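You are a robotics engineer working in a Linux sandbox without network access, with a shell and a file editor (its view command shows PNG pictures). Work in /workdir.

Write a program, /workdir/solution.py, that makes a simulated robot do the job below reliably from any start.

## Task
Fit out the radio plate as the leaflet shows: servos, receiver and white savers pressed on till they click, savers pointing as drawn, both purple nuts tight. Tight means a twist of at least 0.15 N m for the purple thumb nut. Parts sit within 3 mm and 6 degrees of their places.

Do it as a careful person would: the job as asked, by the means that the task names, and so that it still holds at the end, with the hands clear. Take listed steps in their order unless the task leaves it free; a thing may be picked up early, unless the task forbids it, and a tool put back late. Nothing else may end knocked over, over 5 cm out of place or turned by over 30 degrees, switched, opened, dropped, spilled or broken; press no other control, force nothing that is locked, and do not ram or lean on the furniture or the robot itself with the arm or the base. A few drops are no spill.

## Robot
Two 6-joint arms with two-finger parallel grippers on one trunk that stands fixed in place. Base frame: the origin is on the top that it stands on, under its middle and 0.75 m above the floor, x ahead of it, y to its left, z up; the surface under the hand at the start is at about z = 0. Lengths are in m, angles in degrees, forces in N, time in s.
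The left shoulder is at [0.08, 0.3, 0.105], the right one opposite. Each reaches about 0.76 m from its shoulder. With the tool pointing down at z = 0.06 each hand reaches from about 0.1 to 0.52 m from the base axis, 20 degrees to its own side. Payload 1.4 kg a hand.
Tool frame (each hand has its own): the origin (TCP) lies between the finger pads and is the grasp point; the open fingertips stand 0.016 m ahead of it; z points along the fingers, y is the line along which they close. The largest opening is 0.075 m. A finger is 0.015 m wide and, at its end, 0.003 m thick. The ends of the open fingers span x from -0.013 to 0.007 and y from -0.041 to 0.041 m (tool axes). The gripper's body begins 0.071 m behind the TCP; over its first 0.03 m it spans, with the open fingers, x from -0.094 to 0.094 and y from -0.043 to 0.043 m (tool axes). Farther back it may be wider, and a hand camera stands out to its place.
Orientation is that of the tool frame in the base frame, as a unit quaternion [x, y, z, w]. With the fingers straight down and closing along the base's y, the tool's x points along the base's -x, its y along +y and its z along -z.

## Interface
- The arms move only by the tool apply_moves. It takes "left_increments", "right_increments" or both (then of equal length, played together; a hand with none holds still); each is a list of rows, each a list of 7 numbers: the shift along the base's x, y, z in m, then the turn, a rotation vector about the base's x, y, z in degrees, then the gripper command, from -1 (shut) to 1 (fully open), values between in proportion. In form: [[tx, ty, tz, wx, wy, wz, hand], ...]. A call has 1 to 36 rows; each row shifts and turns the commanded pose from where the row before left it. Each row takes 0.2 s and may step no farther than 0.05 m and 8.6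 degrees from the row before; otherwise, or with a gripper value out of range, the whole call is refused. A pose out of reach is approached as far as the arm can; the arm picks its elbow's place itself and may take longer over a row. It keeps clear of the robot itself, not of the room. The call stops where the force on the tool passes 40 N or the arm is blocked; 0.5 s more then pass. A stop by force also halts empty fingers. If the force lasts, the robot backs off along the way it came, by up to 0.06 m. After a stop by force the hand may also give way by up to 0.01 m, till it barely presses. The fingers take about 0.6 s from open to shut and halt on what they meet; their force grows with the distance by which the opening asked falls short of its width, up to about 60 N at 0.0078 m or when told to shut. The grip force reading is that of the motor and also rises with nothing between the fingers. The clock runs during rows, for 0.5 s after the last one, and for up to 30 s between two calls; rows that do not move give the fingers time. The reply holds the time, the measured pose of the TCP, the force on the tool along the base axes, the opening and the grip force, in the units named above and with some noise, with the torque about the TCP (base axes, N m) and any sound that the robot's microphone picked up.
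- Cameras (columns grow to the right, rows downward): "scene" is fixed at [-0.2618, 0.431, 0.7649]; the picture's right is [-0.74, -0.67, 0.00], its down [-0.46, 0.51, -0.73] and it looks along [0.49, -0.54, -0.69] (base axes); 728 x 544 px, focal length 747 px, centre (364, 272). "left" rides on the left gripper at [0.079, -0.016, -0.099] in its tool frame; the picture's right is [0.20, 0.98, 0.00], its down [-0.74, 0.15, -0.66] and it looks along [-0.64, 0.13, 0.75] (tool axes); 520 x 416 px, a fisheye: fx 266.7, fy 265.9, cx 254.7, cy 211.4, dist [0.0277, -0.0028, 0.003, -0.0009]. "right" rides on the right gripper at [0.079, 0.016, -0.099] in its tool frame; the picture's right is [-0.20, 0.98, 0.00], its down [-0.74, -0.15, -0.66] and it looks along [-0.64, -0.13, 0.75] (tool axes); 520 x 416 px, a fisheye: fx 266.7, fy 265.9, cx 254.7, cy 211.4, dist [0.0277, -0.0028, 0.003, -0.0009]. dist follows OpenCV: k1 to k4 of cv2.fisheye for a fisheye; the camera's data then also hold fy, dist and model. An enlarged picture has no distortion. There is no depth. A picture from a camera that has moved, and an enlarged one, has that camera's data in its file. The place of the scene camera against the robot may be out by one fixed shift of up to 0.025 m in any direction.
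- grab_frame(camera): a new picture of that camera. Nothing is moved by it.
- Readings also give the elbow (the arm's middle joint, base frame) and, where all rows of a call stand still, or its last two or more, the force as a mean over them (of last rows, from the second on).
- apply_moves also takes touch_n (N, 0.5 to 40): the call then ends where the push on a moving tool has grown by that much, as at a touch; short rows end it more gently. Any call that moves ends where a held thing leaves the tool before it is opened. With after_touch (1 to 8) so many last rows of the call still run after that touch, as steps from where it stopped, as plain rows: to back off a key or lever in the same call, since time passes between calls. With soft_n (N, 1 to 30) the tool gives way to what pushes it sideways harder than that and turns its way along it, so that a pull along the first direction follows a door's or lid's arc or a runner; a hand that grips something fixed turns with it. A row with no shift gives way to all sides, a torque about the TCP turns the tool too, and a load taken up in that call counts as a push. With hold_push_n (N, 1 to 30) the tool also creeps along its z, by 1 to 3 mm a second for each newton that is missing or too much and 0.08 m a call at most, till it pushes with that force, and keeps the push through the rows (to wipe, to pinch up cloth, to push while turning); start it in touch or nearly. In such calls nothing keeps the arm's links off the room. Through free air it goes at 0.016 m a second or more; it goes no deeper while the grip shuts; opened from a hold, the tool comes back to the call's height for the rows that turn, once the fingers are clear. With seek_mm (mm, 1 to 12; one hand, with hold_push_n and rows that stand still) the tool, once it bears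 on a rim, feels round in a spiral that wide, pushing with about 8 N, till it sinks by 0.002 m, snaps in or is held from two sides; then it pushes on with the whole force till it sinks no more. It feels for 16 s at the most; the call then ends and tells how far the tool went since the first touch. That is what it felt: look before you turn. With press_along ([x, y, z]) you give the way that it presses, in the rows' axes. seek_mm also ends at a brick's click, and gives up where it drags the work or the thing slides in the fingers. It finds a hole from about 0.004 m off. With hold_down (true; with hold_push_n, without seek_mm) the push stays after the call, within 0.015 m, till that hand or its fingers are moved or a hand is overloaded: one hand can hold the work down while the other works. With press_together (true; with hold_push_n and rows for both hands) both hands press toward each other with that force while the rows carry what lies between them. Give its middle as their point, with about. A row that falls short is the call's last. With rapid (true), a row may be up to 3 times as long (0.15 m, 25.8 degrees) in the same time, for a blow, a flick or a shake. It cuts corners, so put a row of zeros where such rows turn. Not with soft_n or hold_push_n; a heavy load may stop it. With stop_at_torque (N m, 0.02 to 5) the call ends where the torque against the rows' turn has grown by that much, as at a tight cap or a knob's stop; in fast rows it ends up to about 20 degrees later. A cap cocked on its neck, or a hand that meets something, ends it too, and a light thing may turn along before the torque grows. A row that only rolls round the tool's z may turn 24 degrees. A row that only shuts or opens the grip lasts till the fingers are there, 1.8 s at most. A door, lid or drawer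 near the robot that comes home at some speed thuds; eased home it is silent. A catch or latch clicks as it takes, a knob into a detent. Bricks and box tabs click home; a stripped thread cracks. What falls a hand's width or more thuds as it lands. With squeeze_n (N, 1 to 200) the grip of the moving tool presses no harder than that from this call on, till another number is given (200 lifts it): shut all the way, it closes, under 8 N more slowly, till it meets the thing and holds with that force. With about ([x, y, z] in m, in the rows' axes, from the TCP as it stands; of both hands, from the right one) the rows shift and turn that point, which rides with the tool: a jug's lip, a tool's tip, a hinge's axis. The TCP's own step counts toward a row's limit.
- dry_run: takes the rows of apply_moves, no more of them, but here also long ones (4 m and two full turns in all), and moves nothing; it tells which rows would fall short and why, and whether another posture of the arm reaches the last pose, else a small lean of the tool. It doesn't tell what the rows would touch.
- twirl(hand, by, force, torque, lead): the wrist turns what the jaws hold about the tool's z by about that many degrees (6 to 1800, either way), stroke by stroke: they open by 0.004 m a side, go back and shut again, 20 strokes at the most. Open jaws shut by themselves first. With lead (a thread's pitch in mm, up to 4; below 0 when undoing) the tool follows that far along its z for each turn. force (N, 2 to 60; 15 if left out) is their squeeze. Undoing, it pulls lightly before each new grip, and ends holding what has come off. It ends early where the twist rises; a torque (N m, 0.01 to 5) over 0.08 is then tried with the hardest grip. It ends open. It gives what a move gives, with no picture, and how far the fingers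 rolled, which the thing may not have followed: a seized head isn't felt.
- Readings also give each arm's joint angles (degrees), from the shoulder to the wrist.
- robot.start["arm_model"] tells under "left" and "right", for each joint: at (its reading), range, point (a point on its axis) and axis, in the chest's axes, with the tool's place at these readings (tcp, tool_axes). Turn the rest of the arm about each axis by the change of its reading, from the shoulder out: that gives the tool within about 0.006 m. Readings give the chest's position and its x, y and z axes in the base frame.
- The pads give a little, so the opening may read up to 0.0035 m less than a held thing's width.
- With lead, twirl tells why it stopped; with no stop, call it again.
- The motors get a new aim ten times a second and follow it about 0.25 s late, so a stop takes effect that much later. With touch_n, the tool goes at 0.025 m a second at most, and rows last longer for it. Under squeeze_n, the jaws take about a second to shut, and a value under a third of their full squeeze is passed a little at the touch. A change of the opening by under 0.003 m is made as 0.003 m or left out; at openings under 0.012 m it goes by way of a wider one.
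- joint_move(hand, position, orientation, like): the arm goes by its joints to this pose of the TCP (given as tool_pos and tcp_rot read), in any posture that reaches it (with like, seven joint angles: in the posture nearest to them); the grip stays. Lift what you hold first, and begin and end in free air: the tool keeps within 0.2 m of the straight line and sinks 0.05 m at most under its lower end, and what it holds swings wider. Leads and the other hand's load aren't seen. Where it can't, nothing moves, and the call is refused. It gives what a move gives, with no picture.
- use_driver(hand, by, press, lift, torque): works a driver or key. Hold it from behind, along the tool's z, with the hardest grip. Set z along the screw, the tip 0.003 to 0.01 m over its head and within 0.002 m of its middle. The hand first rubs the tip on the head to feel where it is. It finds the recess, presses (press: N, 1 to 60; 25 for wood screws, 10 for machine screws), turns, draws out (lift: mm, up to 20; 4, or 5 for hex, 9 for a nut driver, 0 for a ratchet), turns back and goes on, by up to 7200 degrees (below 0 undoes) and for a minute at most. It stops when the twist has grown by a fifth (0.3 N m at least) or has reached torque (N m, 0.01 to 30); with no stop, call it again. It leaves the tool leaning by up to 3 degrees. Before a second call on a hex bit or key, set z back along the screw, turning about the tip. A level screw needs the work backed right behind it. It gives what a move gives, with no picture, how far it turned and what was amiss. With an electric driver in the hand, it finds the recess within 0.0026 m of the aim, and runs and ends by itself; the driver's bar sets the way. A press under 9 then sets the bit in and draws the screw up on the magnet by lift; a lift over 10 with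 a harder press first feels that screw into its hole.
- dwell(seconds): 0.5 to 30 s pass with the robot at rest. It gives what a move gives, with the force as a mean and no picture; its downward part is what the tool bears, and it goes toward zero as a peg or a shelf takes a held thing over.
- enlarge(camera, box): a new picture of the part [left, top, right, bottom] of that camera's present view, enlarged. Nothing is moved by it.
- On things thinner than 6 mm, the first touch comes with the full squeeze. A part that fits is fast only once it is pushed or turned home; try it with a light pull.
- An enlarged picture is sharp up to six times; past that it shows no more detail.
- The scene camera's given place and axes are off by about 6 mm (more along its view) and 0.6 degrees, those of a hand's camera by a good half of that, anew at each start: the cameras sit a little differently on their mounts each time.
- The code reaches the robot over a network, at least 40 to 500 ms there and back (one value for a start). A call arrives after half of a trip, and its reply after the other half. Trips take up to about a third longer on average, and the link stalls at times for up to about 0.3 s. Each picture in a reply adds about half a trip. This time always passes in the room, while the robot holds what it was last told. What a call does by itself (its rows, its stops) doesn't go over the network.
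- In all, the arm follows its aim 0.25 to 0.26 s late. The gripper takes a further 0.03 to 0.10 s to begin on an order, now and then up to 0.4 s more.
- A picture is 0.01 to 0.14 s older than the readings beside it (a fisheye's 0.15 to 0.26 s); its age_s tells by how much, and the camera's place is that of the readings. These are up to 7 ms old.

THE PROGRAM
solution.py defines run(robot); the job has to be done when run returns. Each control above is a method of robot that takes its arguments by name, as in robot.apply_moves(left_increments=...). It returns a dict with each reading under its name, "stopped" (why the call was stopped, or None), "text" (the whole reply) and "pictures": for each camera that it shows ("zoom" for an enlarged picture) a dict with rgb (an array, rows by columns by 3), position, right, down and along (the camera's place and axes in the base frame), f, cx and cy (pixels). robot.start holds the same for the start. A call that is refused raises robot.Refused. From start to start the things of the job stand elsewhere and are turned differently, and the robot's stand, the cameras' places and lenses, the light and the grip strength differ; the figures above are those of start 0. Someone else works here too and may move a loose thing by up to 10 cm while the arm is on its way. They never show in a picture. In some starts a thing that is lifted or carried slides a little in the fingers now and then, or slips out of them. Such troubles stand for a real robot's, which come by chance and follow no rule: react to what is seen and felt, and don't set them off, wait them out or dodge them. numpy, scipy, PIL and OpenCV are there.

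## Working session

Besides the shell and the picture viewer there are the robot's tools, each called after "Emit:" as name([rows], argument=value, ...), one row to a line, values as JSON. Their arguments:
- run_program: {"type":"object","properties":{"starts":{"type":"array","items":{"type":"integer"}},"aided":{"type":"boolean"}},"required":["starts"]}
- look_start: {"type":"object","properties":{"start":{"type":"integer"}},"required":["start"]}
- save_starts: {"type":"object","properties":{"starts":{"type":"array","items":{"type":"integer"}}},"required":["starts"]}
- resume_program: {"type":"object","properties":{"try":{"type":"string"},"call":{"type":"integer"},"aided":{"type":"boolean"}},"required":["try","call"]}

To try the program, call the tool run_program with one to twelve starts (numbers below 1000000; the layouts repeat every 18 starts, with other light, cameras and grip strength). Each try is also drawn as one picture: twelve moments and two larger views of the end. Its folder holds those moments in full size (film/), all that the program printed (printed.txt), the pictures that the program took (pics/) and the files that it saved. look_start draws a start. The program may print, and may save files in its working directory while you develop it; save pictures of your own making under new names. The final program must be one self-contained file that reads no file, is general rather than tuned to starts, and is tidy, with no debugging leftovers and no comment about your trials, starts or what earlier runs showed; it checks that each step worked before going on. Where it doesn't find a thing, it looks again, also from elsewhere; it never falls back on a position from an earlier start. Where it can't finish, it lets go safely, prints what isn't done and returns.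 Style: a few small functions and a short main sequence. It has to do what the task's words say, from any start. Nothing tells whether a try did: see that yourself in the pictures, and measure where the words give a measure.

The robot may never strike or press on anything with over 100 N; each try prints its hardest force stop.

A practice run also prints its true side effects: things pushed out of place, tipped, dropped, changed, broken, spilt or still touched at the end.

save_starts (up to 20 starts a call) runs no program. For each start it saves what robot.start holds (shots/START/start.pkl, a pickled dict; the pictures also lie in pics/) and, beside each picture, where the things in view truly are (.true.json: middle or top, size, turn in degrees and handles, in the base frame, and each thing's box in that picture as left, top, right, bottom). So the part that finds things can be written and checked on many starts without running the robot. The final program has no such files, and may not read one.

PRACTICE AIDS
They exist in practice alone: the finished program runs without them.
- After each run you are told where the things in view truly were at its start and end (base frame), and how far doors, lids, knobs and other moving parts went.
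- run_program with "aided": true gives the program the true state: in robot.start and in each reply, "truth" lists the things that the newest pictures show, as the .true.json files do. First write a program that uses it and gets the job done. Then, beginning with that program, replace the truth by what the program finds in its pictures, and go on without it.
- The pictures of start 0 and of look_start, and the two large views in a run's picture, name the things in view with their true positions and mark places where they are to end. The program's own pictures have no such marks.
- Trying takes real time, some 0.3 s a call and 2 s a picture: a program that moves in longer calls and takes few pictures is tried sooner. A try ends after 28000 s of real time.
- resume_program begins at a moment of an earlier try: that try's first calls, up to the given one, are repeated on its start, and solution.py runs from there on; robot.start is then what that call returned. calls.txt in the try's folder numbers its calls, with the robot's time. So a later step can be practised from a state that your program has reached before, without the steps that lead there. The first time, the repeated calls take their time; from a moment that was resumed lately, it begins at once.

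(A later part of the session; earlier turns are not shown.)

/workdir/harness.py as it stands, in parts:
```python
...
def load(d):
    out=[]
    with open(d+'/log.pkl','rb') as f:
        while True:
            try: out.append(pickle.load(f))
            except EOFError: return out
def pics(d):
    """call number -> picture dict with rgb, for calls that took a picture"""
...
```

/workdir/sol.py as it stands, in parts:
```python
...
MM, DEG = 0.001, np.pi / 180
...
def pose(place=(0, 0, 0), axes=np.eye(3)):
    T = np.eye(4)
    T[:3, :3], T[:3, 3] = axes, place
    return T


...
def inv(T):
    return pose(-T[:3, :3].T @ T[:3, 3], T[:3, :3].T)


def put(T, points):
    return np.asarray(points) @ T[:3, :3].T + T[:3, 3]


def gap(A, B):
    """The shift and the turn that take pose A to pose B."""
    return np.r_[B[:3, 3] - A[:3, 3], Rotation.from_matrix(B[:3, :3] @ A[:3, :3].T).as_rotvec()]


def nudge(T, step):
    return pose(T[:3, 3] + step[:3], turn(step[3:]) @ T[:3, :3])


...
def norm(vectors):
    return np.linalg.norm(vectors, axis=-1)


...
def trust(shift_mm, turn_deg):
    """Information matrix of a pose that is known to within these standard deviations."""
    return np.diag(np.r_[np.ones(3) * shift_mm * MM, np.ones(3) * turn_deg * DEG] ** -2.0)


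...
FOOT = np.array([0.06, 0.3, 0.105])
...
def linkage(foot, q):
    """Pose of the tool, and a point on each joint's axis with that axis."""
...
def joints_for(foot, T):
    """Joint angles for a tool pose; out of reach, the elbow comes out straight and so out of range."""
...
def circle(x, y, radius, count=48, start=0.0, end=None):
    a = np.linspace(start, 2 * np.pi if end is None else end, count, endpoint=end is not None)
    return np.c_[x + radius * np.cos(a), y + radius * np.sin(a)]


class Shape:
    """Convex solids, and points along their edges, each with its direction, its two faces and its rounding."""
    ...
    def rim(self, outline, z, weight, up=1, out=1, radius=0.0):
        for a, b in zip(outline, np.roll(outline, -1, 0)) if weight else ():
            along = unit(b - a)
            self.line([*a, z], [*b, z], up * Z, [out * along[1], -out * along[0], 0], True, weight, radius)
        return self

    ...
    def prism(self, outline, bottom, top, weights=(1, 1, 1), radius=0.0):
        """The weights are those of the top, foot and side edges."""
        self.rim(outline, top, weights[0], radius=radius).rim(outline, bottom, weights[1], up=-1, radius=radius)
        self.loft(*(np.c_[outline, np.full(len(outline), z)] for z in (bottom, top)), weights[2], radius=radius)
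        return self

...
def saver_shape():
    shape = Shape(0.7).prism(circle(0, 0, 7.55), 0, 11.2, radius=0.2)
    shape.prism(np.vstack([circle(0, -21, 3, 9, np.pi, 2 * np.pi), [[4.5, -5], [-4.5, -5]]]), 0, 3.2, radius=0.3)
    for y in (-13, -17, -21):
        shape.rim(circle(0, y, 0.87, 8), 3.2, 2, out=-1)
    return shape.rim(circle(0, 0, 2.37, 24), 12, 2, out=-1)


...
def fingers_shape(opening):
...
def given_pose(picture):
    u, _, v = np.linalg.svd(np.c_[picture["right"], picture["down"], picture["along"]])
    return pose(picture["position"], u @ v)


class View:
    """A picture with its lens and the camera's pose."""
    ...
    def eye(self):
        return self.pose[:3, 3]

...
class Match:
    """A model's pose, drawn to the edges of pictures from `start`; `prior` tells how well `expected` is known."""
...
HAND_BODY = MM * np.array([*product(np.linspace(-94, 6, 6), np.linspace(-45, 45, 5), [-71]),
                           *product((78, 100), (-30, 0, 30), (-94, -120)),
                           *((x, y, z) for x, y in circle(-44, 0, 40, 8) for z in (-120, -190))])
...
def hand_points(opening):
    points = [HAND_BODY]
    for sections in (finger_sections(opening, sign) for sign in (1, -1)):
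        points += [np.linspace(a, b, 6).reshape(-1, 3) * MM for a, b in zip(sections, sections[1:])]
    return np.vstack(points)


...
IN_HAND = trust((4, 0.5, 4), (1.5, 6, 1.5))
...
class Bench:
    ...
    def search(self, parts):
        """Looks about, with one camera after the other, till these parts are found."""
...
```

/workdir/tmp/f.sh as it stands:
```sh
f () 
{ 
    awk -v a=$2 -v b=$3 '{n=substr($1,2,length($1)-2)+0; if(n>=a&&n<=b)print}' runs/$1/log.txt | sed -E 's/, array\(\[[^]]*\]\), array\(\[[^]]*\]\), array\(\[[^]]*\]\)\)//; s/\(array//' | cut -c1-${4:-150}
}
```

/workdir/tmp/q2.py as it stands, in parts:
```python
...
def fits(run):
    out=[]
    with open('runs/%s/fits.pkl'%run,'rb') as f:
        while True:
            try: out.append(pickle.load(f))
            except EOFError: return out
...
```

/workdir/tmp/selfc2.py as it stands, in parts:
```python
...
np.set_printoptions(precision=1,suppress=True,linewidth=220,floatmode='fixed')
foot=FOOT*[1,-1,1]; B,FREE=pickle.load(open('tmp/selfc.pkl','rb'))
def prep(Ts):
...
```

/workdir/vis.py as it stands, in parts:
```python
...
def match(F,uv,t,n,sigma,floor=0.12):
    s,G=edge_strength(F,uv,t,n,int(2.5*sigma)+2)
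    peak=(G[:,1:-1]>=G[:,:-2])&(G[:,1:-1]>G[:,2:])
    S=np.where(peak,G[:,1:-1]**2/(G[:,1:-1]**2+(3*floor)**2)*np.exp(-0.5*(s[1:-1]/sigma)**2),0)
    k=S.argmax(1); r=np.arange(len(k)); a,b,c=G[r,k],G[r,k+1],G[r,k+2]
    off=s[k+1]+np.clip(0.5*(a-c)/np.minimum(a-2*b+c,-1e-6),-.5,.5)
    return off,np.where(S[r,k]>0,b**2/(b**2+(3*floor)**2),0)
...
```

```bash
cd /workdir; echo 62; grep -E "OFF white|STEP 1[01]|SETBACK|press|heard|>>" runs/034_start62/log.txt | awk '/STEP 11/{p=1} p' | head -30 | cut -c1-130; echo 60;  grep -E "OFF purple|STEP [78]|SETBACK|press|heard|>>" runs/034_start60/log.txt | awk '/STEP 8/{p=1} p' | head -28 | cut -c1-130; cat tmp/geo.py
```

```text
62
[552] STEP 11 t 982.8
[564] OFF white sa [-0.9  2.5 43.  -0.2 -0.4  0.1] F [-3.5, -1.7, -2.1]
[571] OFF white sa [-3.4  0.8  9.2 -0.1  0.3 -0. ] F [-0.1, -0.5, 2.0]
[576] OFF white sa [-1.1  0.4  8.  -0.3  0.1 -0. ] F [0.8, -0.5, 1.5]
[583] OFF white sa [ 0.9  0.6  8.4  0.4 -0.1 -0. ] F [1.3, -0.7, 2.2]
[586] OFF white sa [ 0.2  2.   5.1  0.2  0.4 -0.1] F [0.3, 0.7, 7.4]
[593] OFF white sa [-0.4  0.8  7.2 -0.2 -0.  -0.3] F [0.1, -0.3, 1.0]
[596] OFF white sa [-0.3  1.2  9.6  0.3 -0.4  0. ] F [0.3, 0.0, 1.6]
[600] OFF white sa [-0.4  0.6  9.4  0.2 -0.  -0.3] F [-0.4, -0.8, 1.5]
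[603] OFF white sa [-0.6  2.   5.1 -0.1  0.5 -0.2] F [1.5, 1.2, 9.2]
[609] OFF white sa [-2.9 -0.3  7.6  0.1  0.4 -0.2] F [0.7, -1.6, 1.4]
[614] OFF white sa [2.9 0.7 7.6 0.3 0.2 0.2] F [0.1, -0.8, 0.7]
[620] OFF white sa [-0.4  1.3  9.   0.2 -0.2  0.2] F [0.0, -1.3, 1.8]
[628] OFF white sa [ 0.1  1.3  6.8 -0.2  0.2 -0.2] F [0.5, -2.0, 1.9]
[631] OFF white sa [-0.4  2.1  5.1 -0.3  0.9 -0.1] F [0.7, 0.4, 7.5]
[637] OFF white sa [ 0.5  0.8  6.5 -0.1  0.1 -0.2] F [1.0, -0.2, 2.7]
[641] OFF white sa [0.5 1.6 7.8 0.  0.3 0.1] F [0.8, -0.3, 1.6]
[644] OFF white sa [ 0.1  1.3  8.1 -0.1 -0.3 -0. ] F [1.7, -0.5, 2.3]
[647] OFF white sa [-0.6  0.9  7.7  0.2 -0.  -0.2] F [0.8, -0.1, 2.2]
[650] OFF white sa [-2.   2.1  5.3  0.4  0.6  0.1] F [1.6, 1.0, 9.1]
[655] OFF white sa [ 1.   0.9  7.2  0.1 -0.1 -0.1] F [0.2, -0.5, 1.4]
[658] OFF white sa [0.9 1.  7.9 0.  0.1 0.1] F [0.9, -0.8, 0.7]
[661] OFF white sa [ 0.7  0.9  9.  -0.1 -0.1 -0.1] F [-0.3, -1.1, 1.9]
[664] OFF white sa [ 0.   0.2  2.2 -0.4  0.7  0. ] F [1.0, 0.4, 6.2]
[665] press 16
[666]   >> apply_moves heard: snap
60
[398] STEP 8 t 701.9
[409] OFF purple n [ 6.5 -0.8 24.6  0.6 -0.1 -0.9] F [1.2, 1.1, 1.9]
[416] OFF purple n [-0.5  1.2 11.  -0.   0.2  0.2] F [2.2, -0.1, 2.0]
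[419] OFF purple n [-1.4  1.9 12.3  0.3  0.1  0.3] F [1.2, 0.6, 1.7]
[422] OFF purple n [-1.6  1.4 12.5  0.3 -0.   0.2] F [0.7, -0.4, 1.9]
[426] OFF purple n [-1.6  1.1 12.3  0.1  0.   0. ] F [0.1, -0.8, 2.1]
[429] OFF purple n [-1.9  1.5  9.3  0.7  0.5  0.2] F [-0.2, 1.3, 9.2]
[433] OFF purple n [-1.6  1.1 11.8  0.2  0.1 -0. ] F [1.0, -0.3, 1.6]
[436] OFF purple n [-0.6  1.2 12.3  0.4 -0.2  0.2] F [1.9, -0.5, 1.0]
[440] OFF purple n [-1.1  1.4 11.9  0.4  0.3 -0.1] F [0.3, -0.1, 0.6]
[443] OFF purple n [-2.   1.5 12.7  0.1  0.   0.2] F [1.5, -0.4, 2.7]
[446] OFF purple n [-2.2  2.9  9.2  0.9  0.6 -0.2] F [0.3, 0.7, 7.4]
[451] OFF purple n [-1.6  1.5 11.7  0.1  0.1 -0.4] F [1.5, -1.2, 1.7]
[454] OFF purple n [-2.2  1.9 13.   0.5 -0.1  0.3] F [0.1, -1.2, 2.1]
[459] OFF purple n [-0.7  1.1  9.7  0.2 -0.5  0.1] F [0.2, 0.4, 1.0]
[463] OFF purple n [-1.3  1.2 12.6  0.3  0.3  0. ] F [0.6, 0.0, 1.5]
[466] OFF purple n [-2.5  2.   9.2  0.9  1.  -0. ] F [0.4, 1.2, 8.2]
[472] OFF purple n [-0.8  2.2 11.7  0.1 -0.3 -0.1] F [2.1, -0.2, 1.5]
[480] OFF purple n [-0.4  0.8 12.8  0.2  0.2  0. ] F [0.4, -0.7, 1.6]
[483] OFF purple n [-1.2  1.6  9.1  0.9  0.6  0.1] F [0.8, 1.2, 9.5]
[487] OFF purple n [-4.   1.3 13.1  0.1 -0.5 -0. ] F [1.9, 0.5, 1.2]
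[491] OFF purple n [ 3.3  3.  12.2  1.5  0.2 -0.2] F [2.3, -0.1, 2.6]
[496] OFF purple n [ 0.3  1.5 11.4  0.2 -0.5 -0.1] F [1.0, 0.0, 0.5]
[499] OFF purple n [-0.   0.9 12.8 -0.  -0.2 -0.2] F [0.0, -0.3, 1.7]
[502] OFF purple n [ 0.4  0.1  5.3  0.3 -0.5 -0.5] F [0.7, 1.4, 5.2]
[537] press 16
[539] press 20
[540]   >> apply_moves heard: snap
from sol import *; from harness import load; import sys,pickle
np.set_printoptions(precision=1,suppress=True,linewidth=220)
run=sys.argv[1]; b=pickle.load(open('runs/%s/ck_1.pkl'%run,'rb')); side=sys.argv[4] if len(sys.argv)>4 else 'right'
arm=[a for a in b.arms if a.side==side][0]
for n,name,k,r in load('runs/'+run):
    if int(sys.argv[2])<=n<=int(sys.argv[3]) and side+'_tool_pos' in r:
        q=joints_for(arm.given_foot,arm.pose_in(r))+arm.offsets; T,P,A=linkage(arm.foot,q)
        H=put(T,HAND_BODY)
        print(n,name[:5],'q',q/DEG,'tcp',T[:3,3]/MM,'elbow',P[2]/MM,'j4',P[3]/MM,'j5',P[4]/MM,'cam',(T@arm.mount)[:3,3]/MM,'low',H[H[:,2].argmin()]/MM,'F',r[side+'_contact_force'])
```

```bash
cd /workdir; . tmp/f.sh; f 034_start60 409 447 | grep -v "see_held"; cat > tmp/drift.py <<'EOF'
from sol import *; from harness import load; import sys,pickle
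np.set_printoptions(precision=2,suppress=True,linewidth=220,floatmode='fixed')
run=sys.argv[1]; side=sys.argv[4] if len(sys.argv)>4 else 'right'
L=load('runs/'+run); st=L[0][3]; foot=FOOT*[1,1 if side=='left' else -1,1]
P=lambda r:pose(r[side+'_tool_pos'],Rotation.from_quat(r[side+'_tcp_rot']).as_matrix())
mount=inv(P(st))@given_pose(st['pictures'][side]); last=None
for n,name,k,r in L:
    if int(sys.argv[2])<=n<=int(sys.argv[3]):
        if side+'_tool_pos' in r: T=P(r)
        else: T=given_pose(next(iter(r['pictures'].values())))@inv(mount)
        q=joints_for(foot,T)
        print(n,name[:6],r.get('t'),T[:3,3]/MM,q/DEG,'' if last is None else (q-last)/DEG); last=q
EOF
./py tmp/drift.py 034_start60 409 447
```

```text
[409] see_plate score 0.70/296 ([ 0.6,  0.9,  1.1, -0.2, -0.2,  0.3]) 1.4s
[409] OFF purple n [ 6.5 -0.8 24.6  0.6 -0.1 -0.9] F [1.2, 1.1, 1.9]
[416] see_plate score 0.68/333 ([ 0.3,  0.3,  0.8, -0.5, -0.2,  0.2]) 1.2s
[416] OFF purple n [-0.5  1.2 11.  -0.   0.2  0.2] F [2.2, -0.1, 2.0]
[419] see_plate score 0.69/333 ([ 0.2, -0.1,  0.9, -0.5, -0.1,  0.1]) 0.7s
[419] OFF purple n [-1.4  1.9 12.3  0.3  0.1  0.3] F [1.2, 0.6, 1.7]
[422] see_plate score 0.70/335 ([ 0.2, -0.4,  0.7, -0.4, -0.1,  0.1]) 0.8s
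[422] OFF purple n [-1.6  1.4 12.5  0.3 -0.   0.2] F [0.7, -0.4, 1.9]
[426] see_plate score 0.69/337 ([ 0.3, -0.6,  0.8, -0.4, -0.1,  0. ]) 1.7s
[426] OFF purple n [-1.6  1.1 12.3  0.1  0.   0. ] F [0.1, -0.8, 2.1]
[429] see_plate score 0.69/335 ([ 0.2, -0.6,  0.5, -0.5, -0.1,  0. ]) 1.1s
[429] OFF purple n [-1.9  1.5  9.3  0.7  0.5  0.2] F [-0.2, 1.3, 9.2]
[433] see_plate score 0.69/337 ([ 0.3, -0.7,  0.6, -0.4, -0.1,  0. ]) 1.1s
[433] OFF purple n [-1.6  1.1 11.8  0.2  0.1 -0. ] F [1.0, -0.3, 1.6]
[436] see_plate score 0.69/336 ([ 0.3, -0.6,  0.2, -0.5, -0.1,  0. ]) 0.8s
[436] OFF purple n [-0.6  1.2 12.3  0.4 -0.2  0.2] F [1.9, -0.5, 1.0]
[440] see_plate score 0.69/335 ([ 0.2, -0.9,  0.5, -0.5, -0.1,  0. ]) 0.8s
[440] OFF purple n [-1.1  1.4 11.9  0.4  0.3 -0.1] F [0.3, -0.1, 0.6]
[443] see_plate score 0.69/338 ([ 0.1, -0.8,  0.5, -0.4, -0.1,  0. ]) 0.9s
[443] OFF purple n [-2.   1.5 12.7  0.1  0.   0.2] F [1.5, -0.4, 2.7]
[446] see_plate score 0.68/336 ([ 0.1, -0.8,  0.3, -0.5, -0.1,  0. ]) 0.9s
[446] OFF purple n [-2.2  2.9  9.2  0.9  0.6 -0.2] F [0.3, 0.7, 7.4]
409 enlarg None [ 180.51 -154.70  130.06] [  63.26  -24.87  122.94   78.40   89.74 -102.09] 
410 apply_ 726.0 [ 181.90 -148.80  124.20] [  63.03  -22.88  122.94   77.35   89.05 -103.28] [-0.23  2.00  0.00 -1.05 -0.68 -1.19]
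411 apply_ 728.7 [ 181.40 -146.80  117.60] [  63.41  -23.47  124.86   75.08   88.98 -102.65] [ 0.38 -0.60  1.92 -2.27 -0.07  0.63]
412 apply_ 731.5 [ 182.70 -147.80  118.90] [  63.06  -23.67  124.73   75.23   89.15 -102.78] [-0.35 -0.20 -0.14  0.15  0.16 -0.12]
413 apply_ 734.3 [ 181.30 -149.00  118.30] [  63.26  -23.82  124.92   75.55   89.15 -103.17] [ 0.20 -0.15  0.19  0.32  0.00 -0.39]
414 apply_ 737.0 [ 182.30 -148.30  117.70] [  63.11  -23.45  124.84   75.37   89.18 -103.19] [-0.15  0.37 -0.08 -0.18  0.03 -0.02]
415 enlarg None [ 183.62 -147.37  117.23] [  63.13  -23.16  124.82   75.05   89.47 -103.15] [ 0.02  0.29 -0.01 -0.32  0.28  0.03]
416 enlarg None [ 183.63 -147.36  117.23] [  63.13  -23.16  124.83   75.05   89.47 -103.15] [ 0.00 -0.00  0.00 -0.01  0.00  0.00]
417 apply_ 740.0 [ 182.80 -147.70  119.10] [  63.55  -23.18  124.44   75.56   89.72 -102.64] [ 0.42 -0.02 -0.39  0.51  0.25  0.50]
418 enlarg None [ 184.05 -146.65  118.64] [  63.52  -22.95  124.45   75.20   89.91 -102.68] [-0.03  0.23  0.01 -0.36  0.19 -0.04]
419 enlarg None [ 184.06 -146.62  118.65] [  63.52  -22.95  124.45   75.19   89.91 -102.67] [ 0.00  0.00 -0.00 -0.01 -0.00  0.01]
420 apply_ 743.0 [ 182.40 -147.40  119.20] [  63.67  -22.98  124.27   75.67   89.66 -102.30] [ 0.15 -0.03 -0.18  0.47 -0.24  0.37]
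421 enlarg None [ 183.63 -146.33  118.71] [  63.67  -22.78  124.31   75.28   89.88 -102.32] [-0.00  0.20  0.04 -0.39  0.22 -0.02]
422 enlarg None [ 183.63 -146.34  118.70] [  63.67  -22.78  124.32   75.28   89.88 -102.32] [ 0.00 -0.00  0.00 -0.00  0.00  0.00]
423 apply_ 746.1 [ 181.60 -148.50  118.00] [  63.58  -23.10  124.57   75.68   89.48 -102.27] [-0.09 -0.32  0.26  0.40 -0.40  0.05]
424 apply_ 748.8 [ 182.30 -147.30  118.80] [  63.49  -22.96  124.31   75.58   89.41 -102.25] [-0.09  0.14 -0.26 -0.10 -0.08  0.02]
425 enlarg None [ 183.45 -146.39  118.51] [  63.53  -22.76  124.31   75.28   89.67 -102.21] [ 0.04  0.20 -0.00 -0.30  0.26  0.03]
426 enlarg None [ 183.44 -146.40  118.52] [  63.53  -22.76  124.31   75.28   89.66 -102.21] [-0.00  0.00 -0.00  0.00 -0.00 -0.00]
427 apply_ 751.5 [ 182.50 -147.00  115.90] [  63.87  -23.43  125.36   74.48   89.85 -101.98] [ 0.35 -0.67  1.06 -0.81  0.19  0.23]
428 enlarg None [ 183.65 -146.18  115.57] [  63.84  -23.32  125.43   74.11   90.04 -101.97] [-0.03  0.11  0.06 -0.36  0.19  0.02]
429 enlarg None [ 183.65 -146.18  115.56] [  63.84  -23.32  125.43   74.11   90.05 -101.97] [ 0.00 -0.00  0.00 -0.00  0.00  0.00]
430 apply_ 753.5 [ 182.40 -147.50  118.70] [  63.87  -23.41  124.71   75.22   89.89 -101.99] [ 0.02 -0.09 -0.72  1.11 -0.16 -0.03]
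431 apply_ 756.2 [ 182.30 -147.30  118.70] [  63.57  -23.07  124.42   75.43   89.49 -101.94] [-0.29  0.34 -0.29  0.21 -0.40  0.06]
432 enlarg None [ 183.69 -146.43  118.10] [  63.57  -22.87  124.50   75.03   89.78 -101.95] [-0.01  0.20  0.08 -0.40  0.29 -0.02]
433 enlarg None [ 183.69 -146.42  118.10] [  63.57  -22.87  124.50   75.02   89.78 -101.95] [ 0.00 -0.00  0.00 -0.00  0.00  0.00]
434 apply_ 759.3 [ 182.30 -148.20  119.00] [  63.70  -23.15  124.44   75.64   89.78 -102.04] [ 0.14 -0.28 -0.06  0.61  0.00 -0.09]
435 enlarg None [ 183.47 -147.07  118.33] [  63.75  -22.81  124.43   75.28   90.02 -101.93] [ 0.05  0.34 -0.01 -0.35  0.24  0.12]
436 enlarg None [ 183.61 -146.91  118.23] [  63.74  -22.79  124.45   75.22   90.02 -101.93] [-0.01  0.02  0.01 -0.06  0.00 -0.00]
437 apply_ 762.3 [ 181.50 -147.60  116.80] [  63.70  -23.09  124.84   75.17   89.42 -101.81] [-0.04 -0.29  0.39 -0.05 -0.60  0.12]
438 apply_ 765.1 [ 182.50 -147.90  118.60] [  63.62  -23.31  124.63   75.28   89.68 -101.65] [-0.08 -0.22 -0.21  0.10  0.25  0.15]
439 enlarg None [ 183.80 -146.91  118.32] [  63.63  -23.03  124.58   74.99   89.93 -101.63] [ 0.01  0.28 -0.05 -0.29  0.26  0.03]
440 enlarg None [ 183.80 -146.80  118.32] [  63.64  -23.01  124.57   74.97   89.93 -101.62] [ 0.01  0.02 -0.01 -0.01  0.00  0.01]
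441 apply_ 768.1 [ 182.80 -147.10  119.30] [  63.35  -22.93  124.18   75.57   89.37 -102.16] [-0.29  0.08 -0.39  0.60 -0.57 -0.54]
442 enlarg None [ 184.05 -145.97  118.98] [  63.47  -22.65  124.15   75.23   89.71 -102.02] [ 0.12  0.28 -0.03 -0.34  0.34  0.13]
443 enlarg None [ 184.05 -145.97  118.97] [  63.47  -22.65  124.15   75.23   89.71 -102.02] [ 0.00 -0.00  0.00 -0.00  0.00 -0.00]
444 apply_ 770.9 [ 183.90 -146.80  116.20] [  63.68  -23.40  125.33   74.19   90.00 -101.49] [ 0.21 -0.75  1.17 -1.04  0.29  0.54]
445 enlarg None [ 185.00 -145.80  115.63] [  63.76  -23.12  125.34   73.85   90.27 -101.33] [ 0.08  0.29  0.01 -0.35  0.27  0.16]
446 enlarg None [ 185.01 -145.80  115.61] [  63.76  -23.12  125.35   73.84   90.28 -101.32] [ 0.00 -0.00  0.01 -0.01  0.01  0.00]
447 apply_ 773.0 [ 183.90 -146.50  117.40] [  63.98  -22.92  124.78   74.66   90.28 -101.08] [ 0.22  0.20 -0.57  0.82  0.00  0.24]
```

```bash
cd /workdir; cat > tmp/drift2.py <<'EOF'
from sol import *; from harness import load; import sys,glob
np.set_printoptions(precision=2,suppress=True,linewidth=220,floatmode='fixed')
for d in sorted(glob.glob('runs/%s_start*'%sys.argv[1])):
    L=load(d); st=L[0][3]
    for side in ('right','left'):
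        foot=FOOT*[1,1 if side=='left' else -1,1]
        P=lambda r:pose(r[side+'_tool_pos'],Rotation.from_quat(r[side+'_tcp_rot']).as_matrix())
        mount=inv(P(st))@given_pose(st['pictures'][side]); D=[];E=[]
        for a,b in zip(L,L[1:]):
            if a[1]=='apply_moves' and len(a[2].get(side+'_increments',[]))==11 and b[1]=='enlarge' and b[2]['camera']==side:
                A,B=P(a[3]),given_pose(b[3]['pictures']['zoom'])@inv(mount)
                D.append((joints_for(foot,B)-joints_for(foot,A))/DEG); E.append((a[0],norm(gap(A,B)[:3])/MM,norm(A[:2,3]-foot[:2])/MM))
        if D:
            E=np.array(E); print(d[-2:],side[0],len(D),'mean',np.mean(D,0),'mm pct',np.percentile(E[:,1],[10,50,90,100]),' '.join('%.1f'%e for e in E[:26,1]))
EOF
./py tmp/drift2.py 034
```

```text
54 r 19 mean [ 0.08  0.21 -0.21  0.10 -0.06  0.13] mm pct [0.59 0.88 1.10 1.79] 1.0 0.7 1.0 0.6 0.6 0.8 0.7 0.6 1.0 0.6 0.6 0.7 1.8 0.9 1.1 0.9 0.9 1.2 0.9
55 r 18 mean [ 0.06 -0.37  0.42 -0.24  0.06  0.06] mm pct [0.62 0.95 1.20 1.42] 0.5 1.2 1.1 0.7 0.7 0.9 0.9 1.0 1.3 0.9 0.9 1.4 1.1 1.1 1.1 1.0 0.5 0.7
55 l 8 mean [ 0.04  0.16 -0.05  0.01 -0.04 -0.02] mm pct [0.40 0.57 0.90 1.02] 0.5 0.3 0.5 0.6 0.5 0.6 1.0 0.8
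57 r 44 mean [ 0.26  0.04 -0.03 -0.00  0.00  0.30] mm pct [0.30 1.41 1.69 1.82] 1.2 0.5 0.4 0.2 0.5 0.3 0.2 1.1 1.5 1.0 1.1 0.3 0.3 0.2 0.5 0.4 0.4 1.5 1.7 1.5 1.7 1.7 1.5 0.9 1.4 1.5
57 l 1 mean [-0.09  0.12 -0.18  0.13 -0.02 -0.17] mm pct [0.76 0.76 0.76 0.76] 0.8
58 r 25 mean [ 0.16 -0.17  0.16 -0.03  0.04  0.17] mm pct [0.34 0.99 1.49 1.68] 1.0 0.8 0.8 1.1 0.7 0.4 0.3 0.3 1.0 0.9 0.9 0.9 1.0 0.8 1.2 1.5 1.7 1.2 1.4 1.4 1.6 1.3 1.3 0.6 0.3
58 l 3 mean [-0.09  0.08 -0.18  0.08 -0.03 -0.13] mm pct [0.50 0.55 1.55 1.80] 1.8 0.5 0.5
60 r 60 mean [-0.01  0.12 -0.01 -0.14  0.10 -0.01] mm pct [0.20 0.44 1.75 2.18] 0.3 0.3 0.1 0.4 0.3 0.2 0.3 0.3 0.2 0.4 0.4 0.3 0.4 1.5 1.7 1.8 1.6 1.7 1.7 1.7 1.5 1.7 1.8 1.7 1.7 1.5
60 l 2 mean [ 0.05 -0.02  0.09 -0.14 -0.00  0.09] mm pct [0.42 0.49 0.56 0.58] 0.4 0.6
61 r 25 mean [ 0.16  0.07  0.06 -0.12  0.08  0.05] mm pct [0.62 1.02 1.34 1.43] 0.6 0.7 0.5 0.7 0.8 1.0 1.0 1.3 1.0 1.4 0.9 1.0 0.9 1.4 1.1 0.8 0.7 0.7 1.1 1.3 1.1 1.2 1.3 1.1 0.4
61 l 1 mean [-0.06  0.05  0.02  0.03 -0.00  0.02] mm pct [0.54 0.54 0.54 0.54] 0.5
62 r 53 mean [ 0.03 -0.07  0.15 -0.05  0.04  0.14] mm pct [0.33 1.14 1.64 2.07] 1.1 1.2 0.3 0.6 0.7 0.4 0.4 0.3 0.5 0.2 0.9 0.9 0.4 0.4 0.7 0.3 0.4 0.4 0.2 0.3 1.4 1.7 2.1 1.6 1.8 1.7
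63 r 21 mean [-0.04  0.13 -0.15  0.07 -0.02 -0.03] mm pct [0.42 0.61 0.96 1.08] 0.7 0.5 1.0 0.6 1.0 1.0 0.8 0.4 0.5 0.6 0.4 0.6 0.5 0.6 0.6 0.4 0.4 0.4 0.6 1.1 0.8
63 l 1 mean [-0.06  0.09 -0.25  0.19 -0.20 -0.10] mm pct [0.64 0.64 0.64 0.64] 0.6
64 r 208 mean [ 0.03  0.28 -0.13 -0.20 -0.04  0.03] mm pct [1.17 1.47 1.68 2.09] 1.9 1.5 1.2 1.0 1.1 1.4 1.4 1.5 0.8 0.5 0.6 1.6 1.4 1.3 1.2 1.3 2.0 1.9 2.1 2.0 1.5 1.5 1.5 1.3 1.5 1.4
65 r 9 mean [ 0.00 -0.02  0.06  0.00  0.02  0.09] mm pct [0.09 0.39 0.64 0.68] 0.6 0.7 0.5 0.1 0.1 0.4 0.2 0.2 0.5
65 l 2 mean [-0.05 -0.07  0.06  0.06 -0.03 -0.11] mm pct [0.34 0.78 1.21 1.32] 1.3 0.2
```

```bash
cd /workdir; cat > tmp/drift3.py <<'EOF'
from sol import *; from harness import load; import sys,glob
from scipy.optimize import least_squares
np.set_printoptions(precision=2,suppress=True,linewidth=220,floatmode='fixed')
U=np.r_[[MM]*3,[DEG]*3]
for d in sorted(glob.glob('runs/%s_start*'%sys.argv[1])):
    L=load(d); st=L[0][3]
    for side in ('right',):
        P=lambda r:pose(r[side+'_tool_pos'],Rotation.from_quat(r[side+'_tcp_rot']).as_matrix())
        mount=inv(P(st))@given_pose(st['pictures'][side]); D=[]
        for a,b in zip(L,L[1:]):
            if a[1]=='apply_moves' and side+'_increments' in a[2] and b[1]=='enlarge' and b[2]['camera']==side:
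                D.append((P(a[3]),given_pose(b[3]['pictures']['zoom']),a[0],len(a[2][side+'_increments'])))
        if len(D)<20: continue
        def res(x): return np.array([gap(nudge(A@nudge(mount,x[:6]*U),x[6:]*U),C)/U for A,C,*_ in D])
        f=least_squares(lambda x:np.r_[res(x).ravel(),x*.01],np.zeros(12)); r=res(f.x)
        print(d[-2:],len(D),'before',np.sqrt((res(np.zeros(12))**2).mean(0)),'after',r.std(0),'max',np.abs(r).max(0)[:3],'base',f.x[6:])
EOF
./py tmp/drift3.py 034
```

```text
54 87 before [0.26 0.76 0.33 0.10 0.13 0.08] after [0.16 0.21 0.19 0.07 0.05 0.04] max [0.66 1.11 0.62] base [-0.19  0.64  0.92 -0.09  0.08  0.07]
55 56 before [0.60 0.94 0.19 0.15 0.11 0.06] after [0.17 0.16 0.15 0.04 0.04 0.05] max [0.37 0.35 0.44] base [ 0.05 -0.63  0.88  0.11 -0.01 -0.01]
57 112 before [0.56 1.01 0.21 0.06 0.06 0.07] after [0.19 0.18 0.17 0.05 0.05 0.04] max [0.45 0.56 0.62] base [-0.62  0.47  0.94 -0.00 -0.03 -0.02]
58 75 before [1.01 0.38 0.26 0.05 0.08 0.06] after [0.15 0.18 0.14 0.04 0.04 0.06] max [0.36 0.50 0.39] base [-0.77 -0.42  1.35 -0.01 -0.05 -0.07]
60 129 before [0.58 0.58 0.21 0.07 0.15 0.05] after [0.17 0.19 0.18 0.05 0.04 0.04] max [0.52 0.51 0.44] base [ 0.39  0.48  0.86 -0.00 -0.13 -0.02]
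61 84 before [0.57 0.84 0.37 0.10 0.08 0.12] after [0.18 0.18 0.19 0.05 0.04 0.05] max [0.58 0.48 0.44] base [-0.40  0.43  0.88 -0.04 -0.06  0.03]
62 128 before [0.91 0.64 0.26 0.06 0.05 0.11] after [0.20 0.19 0.17 0.04 0.04 0.05] max [0.71 0.47 0.41] base [-0.44 -0.59  1.00 -0.03 -0.02 -0.05]
63 73 before [0.58 0.36 0.20 0.05 0.06 0.04] after [0.19 0.15 0.15 0.04 0.05 0.04] max [0.48 0.30 0.34] base [ 0.55 -0.24  0.80  0.02  0.05 -0.01]
64 327 before [0.58 1.12 0.35 0.09 0.06 0.05] after [0.19 0.18 0.18 0.06 0.05 0.05] max [0.83 0.55 0.68] base [-0.30  0.74  1.06 -0.01  0.01 -0.03]
65 32 before [0.60 0.66 0.22 0.10 0.06 0.08] after [0.13 0.19 0.18 0.05 0.05 0.04] max [0.28 0.43 0.59] base [ 0.20  0.79  1.30  0.05  0.02 -0.01]
```

```bash
cd /workdir; cat > tmp/sv.py <<'EOF'
from sol import *; import harness,glob,re,pickle,sys
np.set_printoptions(precision=1,suppress=True,linewidth=250,floatmode='fixed')
def load():
    E=[]
    for d in sorted(glob.glob('runs/034_start*')):
        if not glob.glob(d+'/fits.pkl'): continue
        P=harness.pics(d); F={}
        with open(d+'/fits.pkl','rb') as h:
            while True:
                try: e=pickle.load(h)
                except EOFError: break
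                F[e['n']]=e
        lines=open(d+'/log.txt').read().split('\n'); prev=None; first=None; used=0
        for i,l in enumerate(lines):
            if 'PLAN white' in l: first=None; used=0
            m=re.match(r'\[(\d+)\] see_held',l)
            if m and first is None: first=int(m[1])
            m=re.search(r'\[(\d+)\] OFF white.*?\[(.*?)\] F \[(.*?)\]',l)
            if m:
                n=int(m[1]); o=np.array(m[2].split(),float); f=np.array(m[3].split(','),float)
                if prev and n-prev[0]==3 and (f[2]-prev[2][2]>5 or 'press' in lines[i+1]) and np.hypot(*o[:2])<3 and o[2]>1 and used<2:
                    e=dict(F[n-1]); e.update(run=d[-2:],z=o[2],true=5.5 if o[2]>4.5 else 2.5,view=View(harness.rgb(P[n-1]),e['cam']),first=F[first]['pose'])
                    e['screens']=[(fingers_shape(e['width']),np.eye(4))]; E.append(e); used+=1
                prev=(n,o,f)
    return E
def make(R=7.55,h=11.2,top=6.8,w=1,hole=2.37,hw=2):
    shape = Shape(0.7).prism(circle(0, 0, R), 0, h, radius=0.2)
    shape.prism(np.vstack([circle(0, -21, 3, 9, np.pi, 2 * np.pi), [[4.5, -5], [-4.5, -5]]]), 0, 3.2, radius=0.3)
    for y in (-13, -17, -21): shape.rim(circle(0, y, 0.87, 8), 3.2, hw, out=-1)
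    return shape.rim(circle(0, 0, hole, 24), 12, 2, out=-1).rim(circle(0,0,top),12,w)
def test(E,name,S,prior=IN_HAND,anchor=False):
    out=[]
    for e in E:
        m=Match([(S,e['view'])],e['first'] if anchor else e['pose'],prior,None,e['screens'])
        out.append((e['z']-e['true']+(e['tool'][:3,:3]@(m.pose[:3,3]-e['pose'][:3,3]))[2]/MM,m.score,gap(e['first'],m.pose)[4]/DEG))
    o=np.array(out); print('%-14s rms %.2f mean %.2f score %.3f'%(name,np.sqrt((o[:,0]**2).mean()),o[:,0].mean(),o[:,1].mean()),o[:,0]); return o
if __name__=='__main__':
    E=load(); print([e['run'] for e in E]); print(np.array([np.arctan2(-e['pose'][1,1],-e['pose'][0,1])/DEG for e in E]).round())
    print(test(E,'old',saver_shape())[:,2])
    print(test(E,'chamfer',make())[:,2])
    test(E,'chamfer hw6',make(hw=6))
    for s in (1,.5,.2):
        test(E,'anchor %.1f'%s,saver_shape(),trust((4,.5,4),(1.5,s,1.5)),True)
        test(E,'ch anchor %.1f'%s,make(),trust((4,.5,4),(1.5,s,1.5)),True)
EOF
./py tmp/sv.py
```

```text
['54', '54', '55', '55', '57', '57', '58', '58', '60', '60', '60', '60', '61', '62', '62', '62', '63', '63', '64', '64', '64', '64', '64', '64', '64', '64', '64', '64', '64', '64', '64', '64']
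[ 58.0 120.0 118.0 -61.0 150.0  61.0 -62.0 -90.0  28.0   1.0   1.0  91.0 150.0 119.0 -90.0 -90.0 150.0  -1.0   0.0   1.0   0.0   1.0   1.0   0.0   0.0   1.0   1.0   1.0   1.0 -91.0 -90.0 -90.0]
old            rms 1.65 mean 0.98 score 0.484 [ 0.1  0.0 -0.2  0.2 -1.2 -0.0  0.4  0.3  0.9  1.9  1.9 -0.2  0.1 -0.6 -0.4 -0.4 -0.3  0.2  3.1  2.0  1.3  3.0  2.8  2.8  2.3  2.3  2.2  3.2  3.3  0.3 -0.4  0.6]
[-0.3  0.5 -0.3 -0.3  1.5  0.3  0.3 -0.4  5.1  4.8  4.7  3.3 -0.5  0.5 -0.1 -0.1  0.4  1.2  4.2  5.7  1.6 -0.9  0.7  1.1  1.3  0.3  2.9  4.1  4.1 -0.1  1.8 -0.6]
chamfer        rms 1.67 mean 0.96 score 0.457 [ 0.1  0.0 -0.2  0.2 -1.1  0.0  0.4  0.4  0.9  1.9  1.9 -0.2  0.2 -0.5 -0.3 -0.3 -0.2  0.2  2.8  2.1  1.3  2.0  3.0  2.7  3.9  2.4  1.4  3.2  3.2 -0.9 -0.4  0.6]
[-0.6  0.5 -0.3 -0.3  1.4  0.3  0.3 -0.4  5.2  4.9  4.9  3.3 -0.7  0.5 -0.0 -0.0  0.4  1.1  4.0  5.8  1.8 -0.5 -0.4  1.0 -0.2  0.1  2.7  4.2  4.2  0.7  1.7 -0.7]
chamfer hw6    rms 1.87 mean 1.17 score 0.486 [ 0.0 -0.0 -0.2  0.2 -1.1  0.0  0.4  0.4  0.9  1.9  1.9 -0.2  0.2 -0.5 -0.3 -0.3 -0.2  0.2  4.1  2.4  2.5  2.2  3.0  2.7  3.9  2.3  2.5  3.2  3.3  1.7 -0.2  0.6]
anchor 1.0     rms 0.96 mean 0.37 score 0.470 [ 0.1 -0.0 -0.2  0.2 -1.1  0.0  0.4  0.2  0.1  0.4  0.5 -0.0  0.0 -0.6 -0.5 -0.5 -0.3 -0.3 -0.4  0.0  1.4  1.4  2.5  2.5  1.5  0.6  1.3  1.3  1.9 -0.4 -0.3  0.0]
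ch anchor 1.0  rms 0.93 mean 0.36 score 0.448 [ 0.1 -0.0 -0.2  0.2 -0.5  0.1  0.4  0.3  0.1  0.5  0.5  0.0  0.1 -0.5 -0.3 -0.3 -0.2 -0.3 -0.3 -0.2  1.4  0.9  2.5  2.4  1.4  1.3  0.9  1.3  1.8 -1.4 -0.4  0.0]
anchor 0.5     rms 0.94 mean 0.38 score 0.468 [ 0.1 -0.0 -0.2  0.2 -1.1  0.0  0.4  0.2  0.1  0.4  0.4  0.0 -0.0 -0.6 -0.5 -0.5 -0.2 -0.3 -0.4  0.6  1.4  1.1  2.6  2.4  1.5  0.7  1.3  1.3  1.8 -0.4 -0.3  0.0]
ch anchor 0.5  rms 0.91 mean 0.37 score 0.446 [ 0.1  0.0 -0.2  0.2 -0.6  0.1  0.4  0.3  0.1  0.5  0.5  0.1  0.0 -0.5 -0.3 -0.3 -0.1 -0.3 -0.4 -0.2  1.4  0.7  2.5  2.3  1.4  1.3  0.9  1.3  1.8 -1.0 -0.5  0.3]
anchor 0.2     rms 0.92 mean 0.35 score 0.467 [ 0.1 -0.0 -0.2  0.2 -1.0  0.1  0.5  0.2  0.1  0.4  0.4  0.0 -0.0 -0.5 -0.5 -0.5 -0.2 -0.3 -0.5 -0.1  1.4  1.1  2.5  2.4  1.5  0.7  1.3  1.3  1.8 -0.4 -0.3  0.0]
ch anchor 0.2  rms 0.91 mean 0.37 score 0.445 [ 0.1  0.0 -0.2  0.2 -0.6  0.1  0.4  0.3  0.1  0.4  0.5  0.1 -0.0 -0.4 -0.3 -0.3 -0.1 -0.3 -0.3 -0.1  1.4  0.7  2.5  2.3  1.4  1.3  0.9  1.2  1.8 -1.1 -0.5  0.4]
```

```bash
cd /workdir; grep -h "heard" runs/03*/log.txt | sed 's/.*heard/heard/' | cut -c1-60 | sort | uniq -c; cat > tmp/selfc3.py <<'EOF'
from sol import *; import pickle,sys,time
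np.set_printoptions(precision=1,suppress=True,linewidth=220,floatmode='fixed')
foot=FOOT*[1,-1,1]; B,FREE=pickle.load(open('tmp/selfc.pkl','rb'))
def room(T,shell,r):
    T,P,_=linkage(foot,joints_for(foot,T))
    core=put(inv(T),[P[0]-.06*Z,*np.linspace(P[1],P[2],9)])
    return (norm(shell[:,None]-core)-r[:,None]-np.r_[47,49,[40]*8]*MM).min()/MM
F=hand_points(.075)[len(HAND_BODY):]
for ry,rz in ((62,-71),(60,-66),(55,-71),(50,-71),(65,-71)):
    shell=np.vstack([np.array([[84,24,-109]])*MM,np.array(list(product((-83,-44,-5),(-ry,0,ry),[rz])))*MM,F]); r=np.r_[16*MM,np.zeros(len(shell)-1)]
    b=np.array([room(T,shell,r) for T in B]); f=np.array([room(T,shell,r) for T in FREE[::3]])
    print(ry,rz,len(b),np.percentile(b,[0,2,10,50,90,98,100]),'free',np.sort(f)[:10])
EOF
./py tmp/selfc3.py; ./py tmp/selfc2.py | head -3
```

```text
      1 heard: pop
     55 heard: snap
62 -71 332 [-10.8  -6.5  -3.7   0.6   5.6   8.9  46.8] free [-7.1 -5.0 -4.8 -4.6 -4.3 -4.2 -4.2 -3.8 -3.8 -3.6]
60 -66 332 [-10.8  -6.5  -3.7   0.6   6.1   8.9  46.8] free [-7.1 -5.0 -4.8 -4.6 -4.3 -4.2 -4.2 -3.8 -3.8 -3.6]
55 -71 332 [-10.8  -6.5  -3.7   0.6   6.2  10.1  46.8] free [-7.1 -5.0 -4.8 -4.6 -4.3 -4.2 -4.2 -3.8 -3.8 -3.6]
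50 -71 332 [-10.8  -6.5  -3.7   0.6   6.2  11.4  46.8] free [-7.1 -5.0 -4.8 -4.6 -4.3 -4.2 -4.2 -3.8 -3.8 -3.6]
65 -71 332 [-10.8  -6.5  -3.7   0.5   5.4   8.7  46.8] free [-7.1 -5.0 -4.8 -4.6 -4.3 -4.2 -4.2 -3.8 -3.8 -3.6]
[  84.4 -108.7   16.5   -6.1   65.7  -62.0   46.9   36.4   -0.0   48.7   39.4  -49.1] rms 3.902135709369161 [-6.1 -4.9 -3.2  0.4  3.8  9.8 38.7] [  9   0 156 130  15  14   8] free min [-5.4 -5.3 -5.2 -4.7 -4.3 -4.0 -3.5 -3.3]
[  84.5 -108.9   16.4  -58.7  -65.6 -126.6   46.9   44.8    0.0   48.7   39.4   74.4] rms 3.884341382371572 [-6.1 -4.9 -3.1  0.2  3.8  9.8 38.6] [  9   0 125 161  15  14   8] free min [-5.4 -5.3 -5.1 -4.7 -4.2 -3.8 -3.4 -3.3]
38.6 2 2 [ 30.2 -40.6 158.0  32.1 115.3  36.0] [  67.4  -75.6 -157.0]
```

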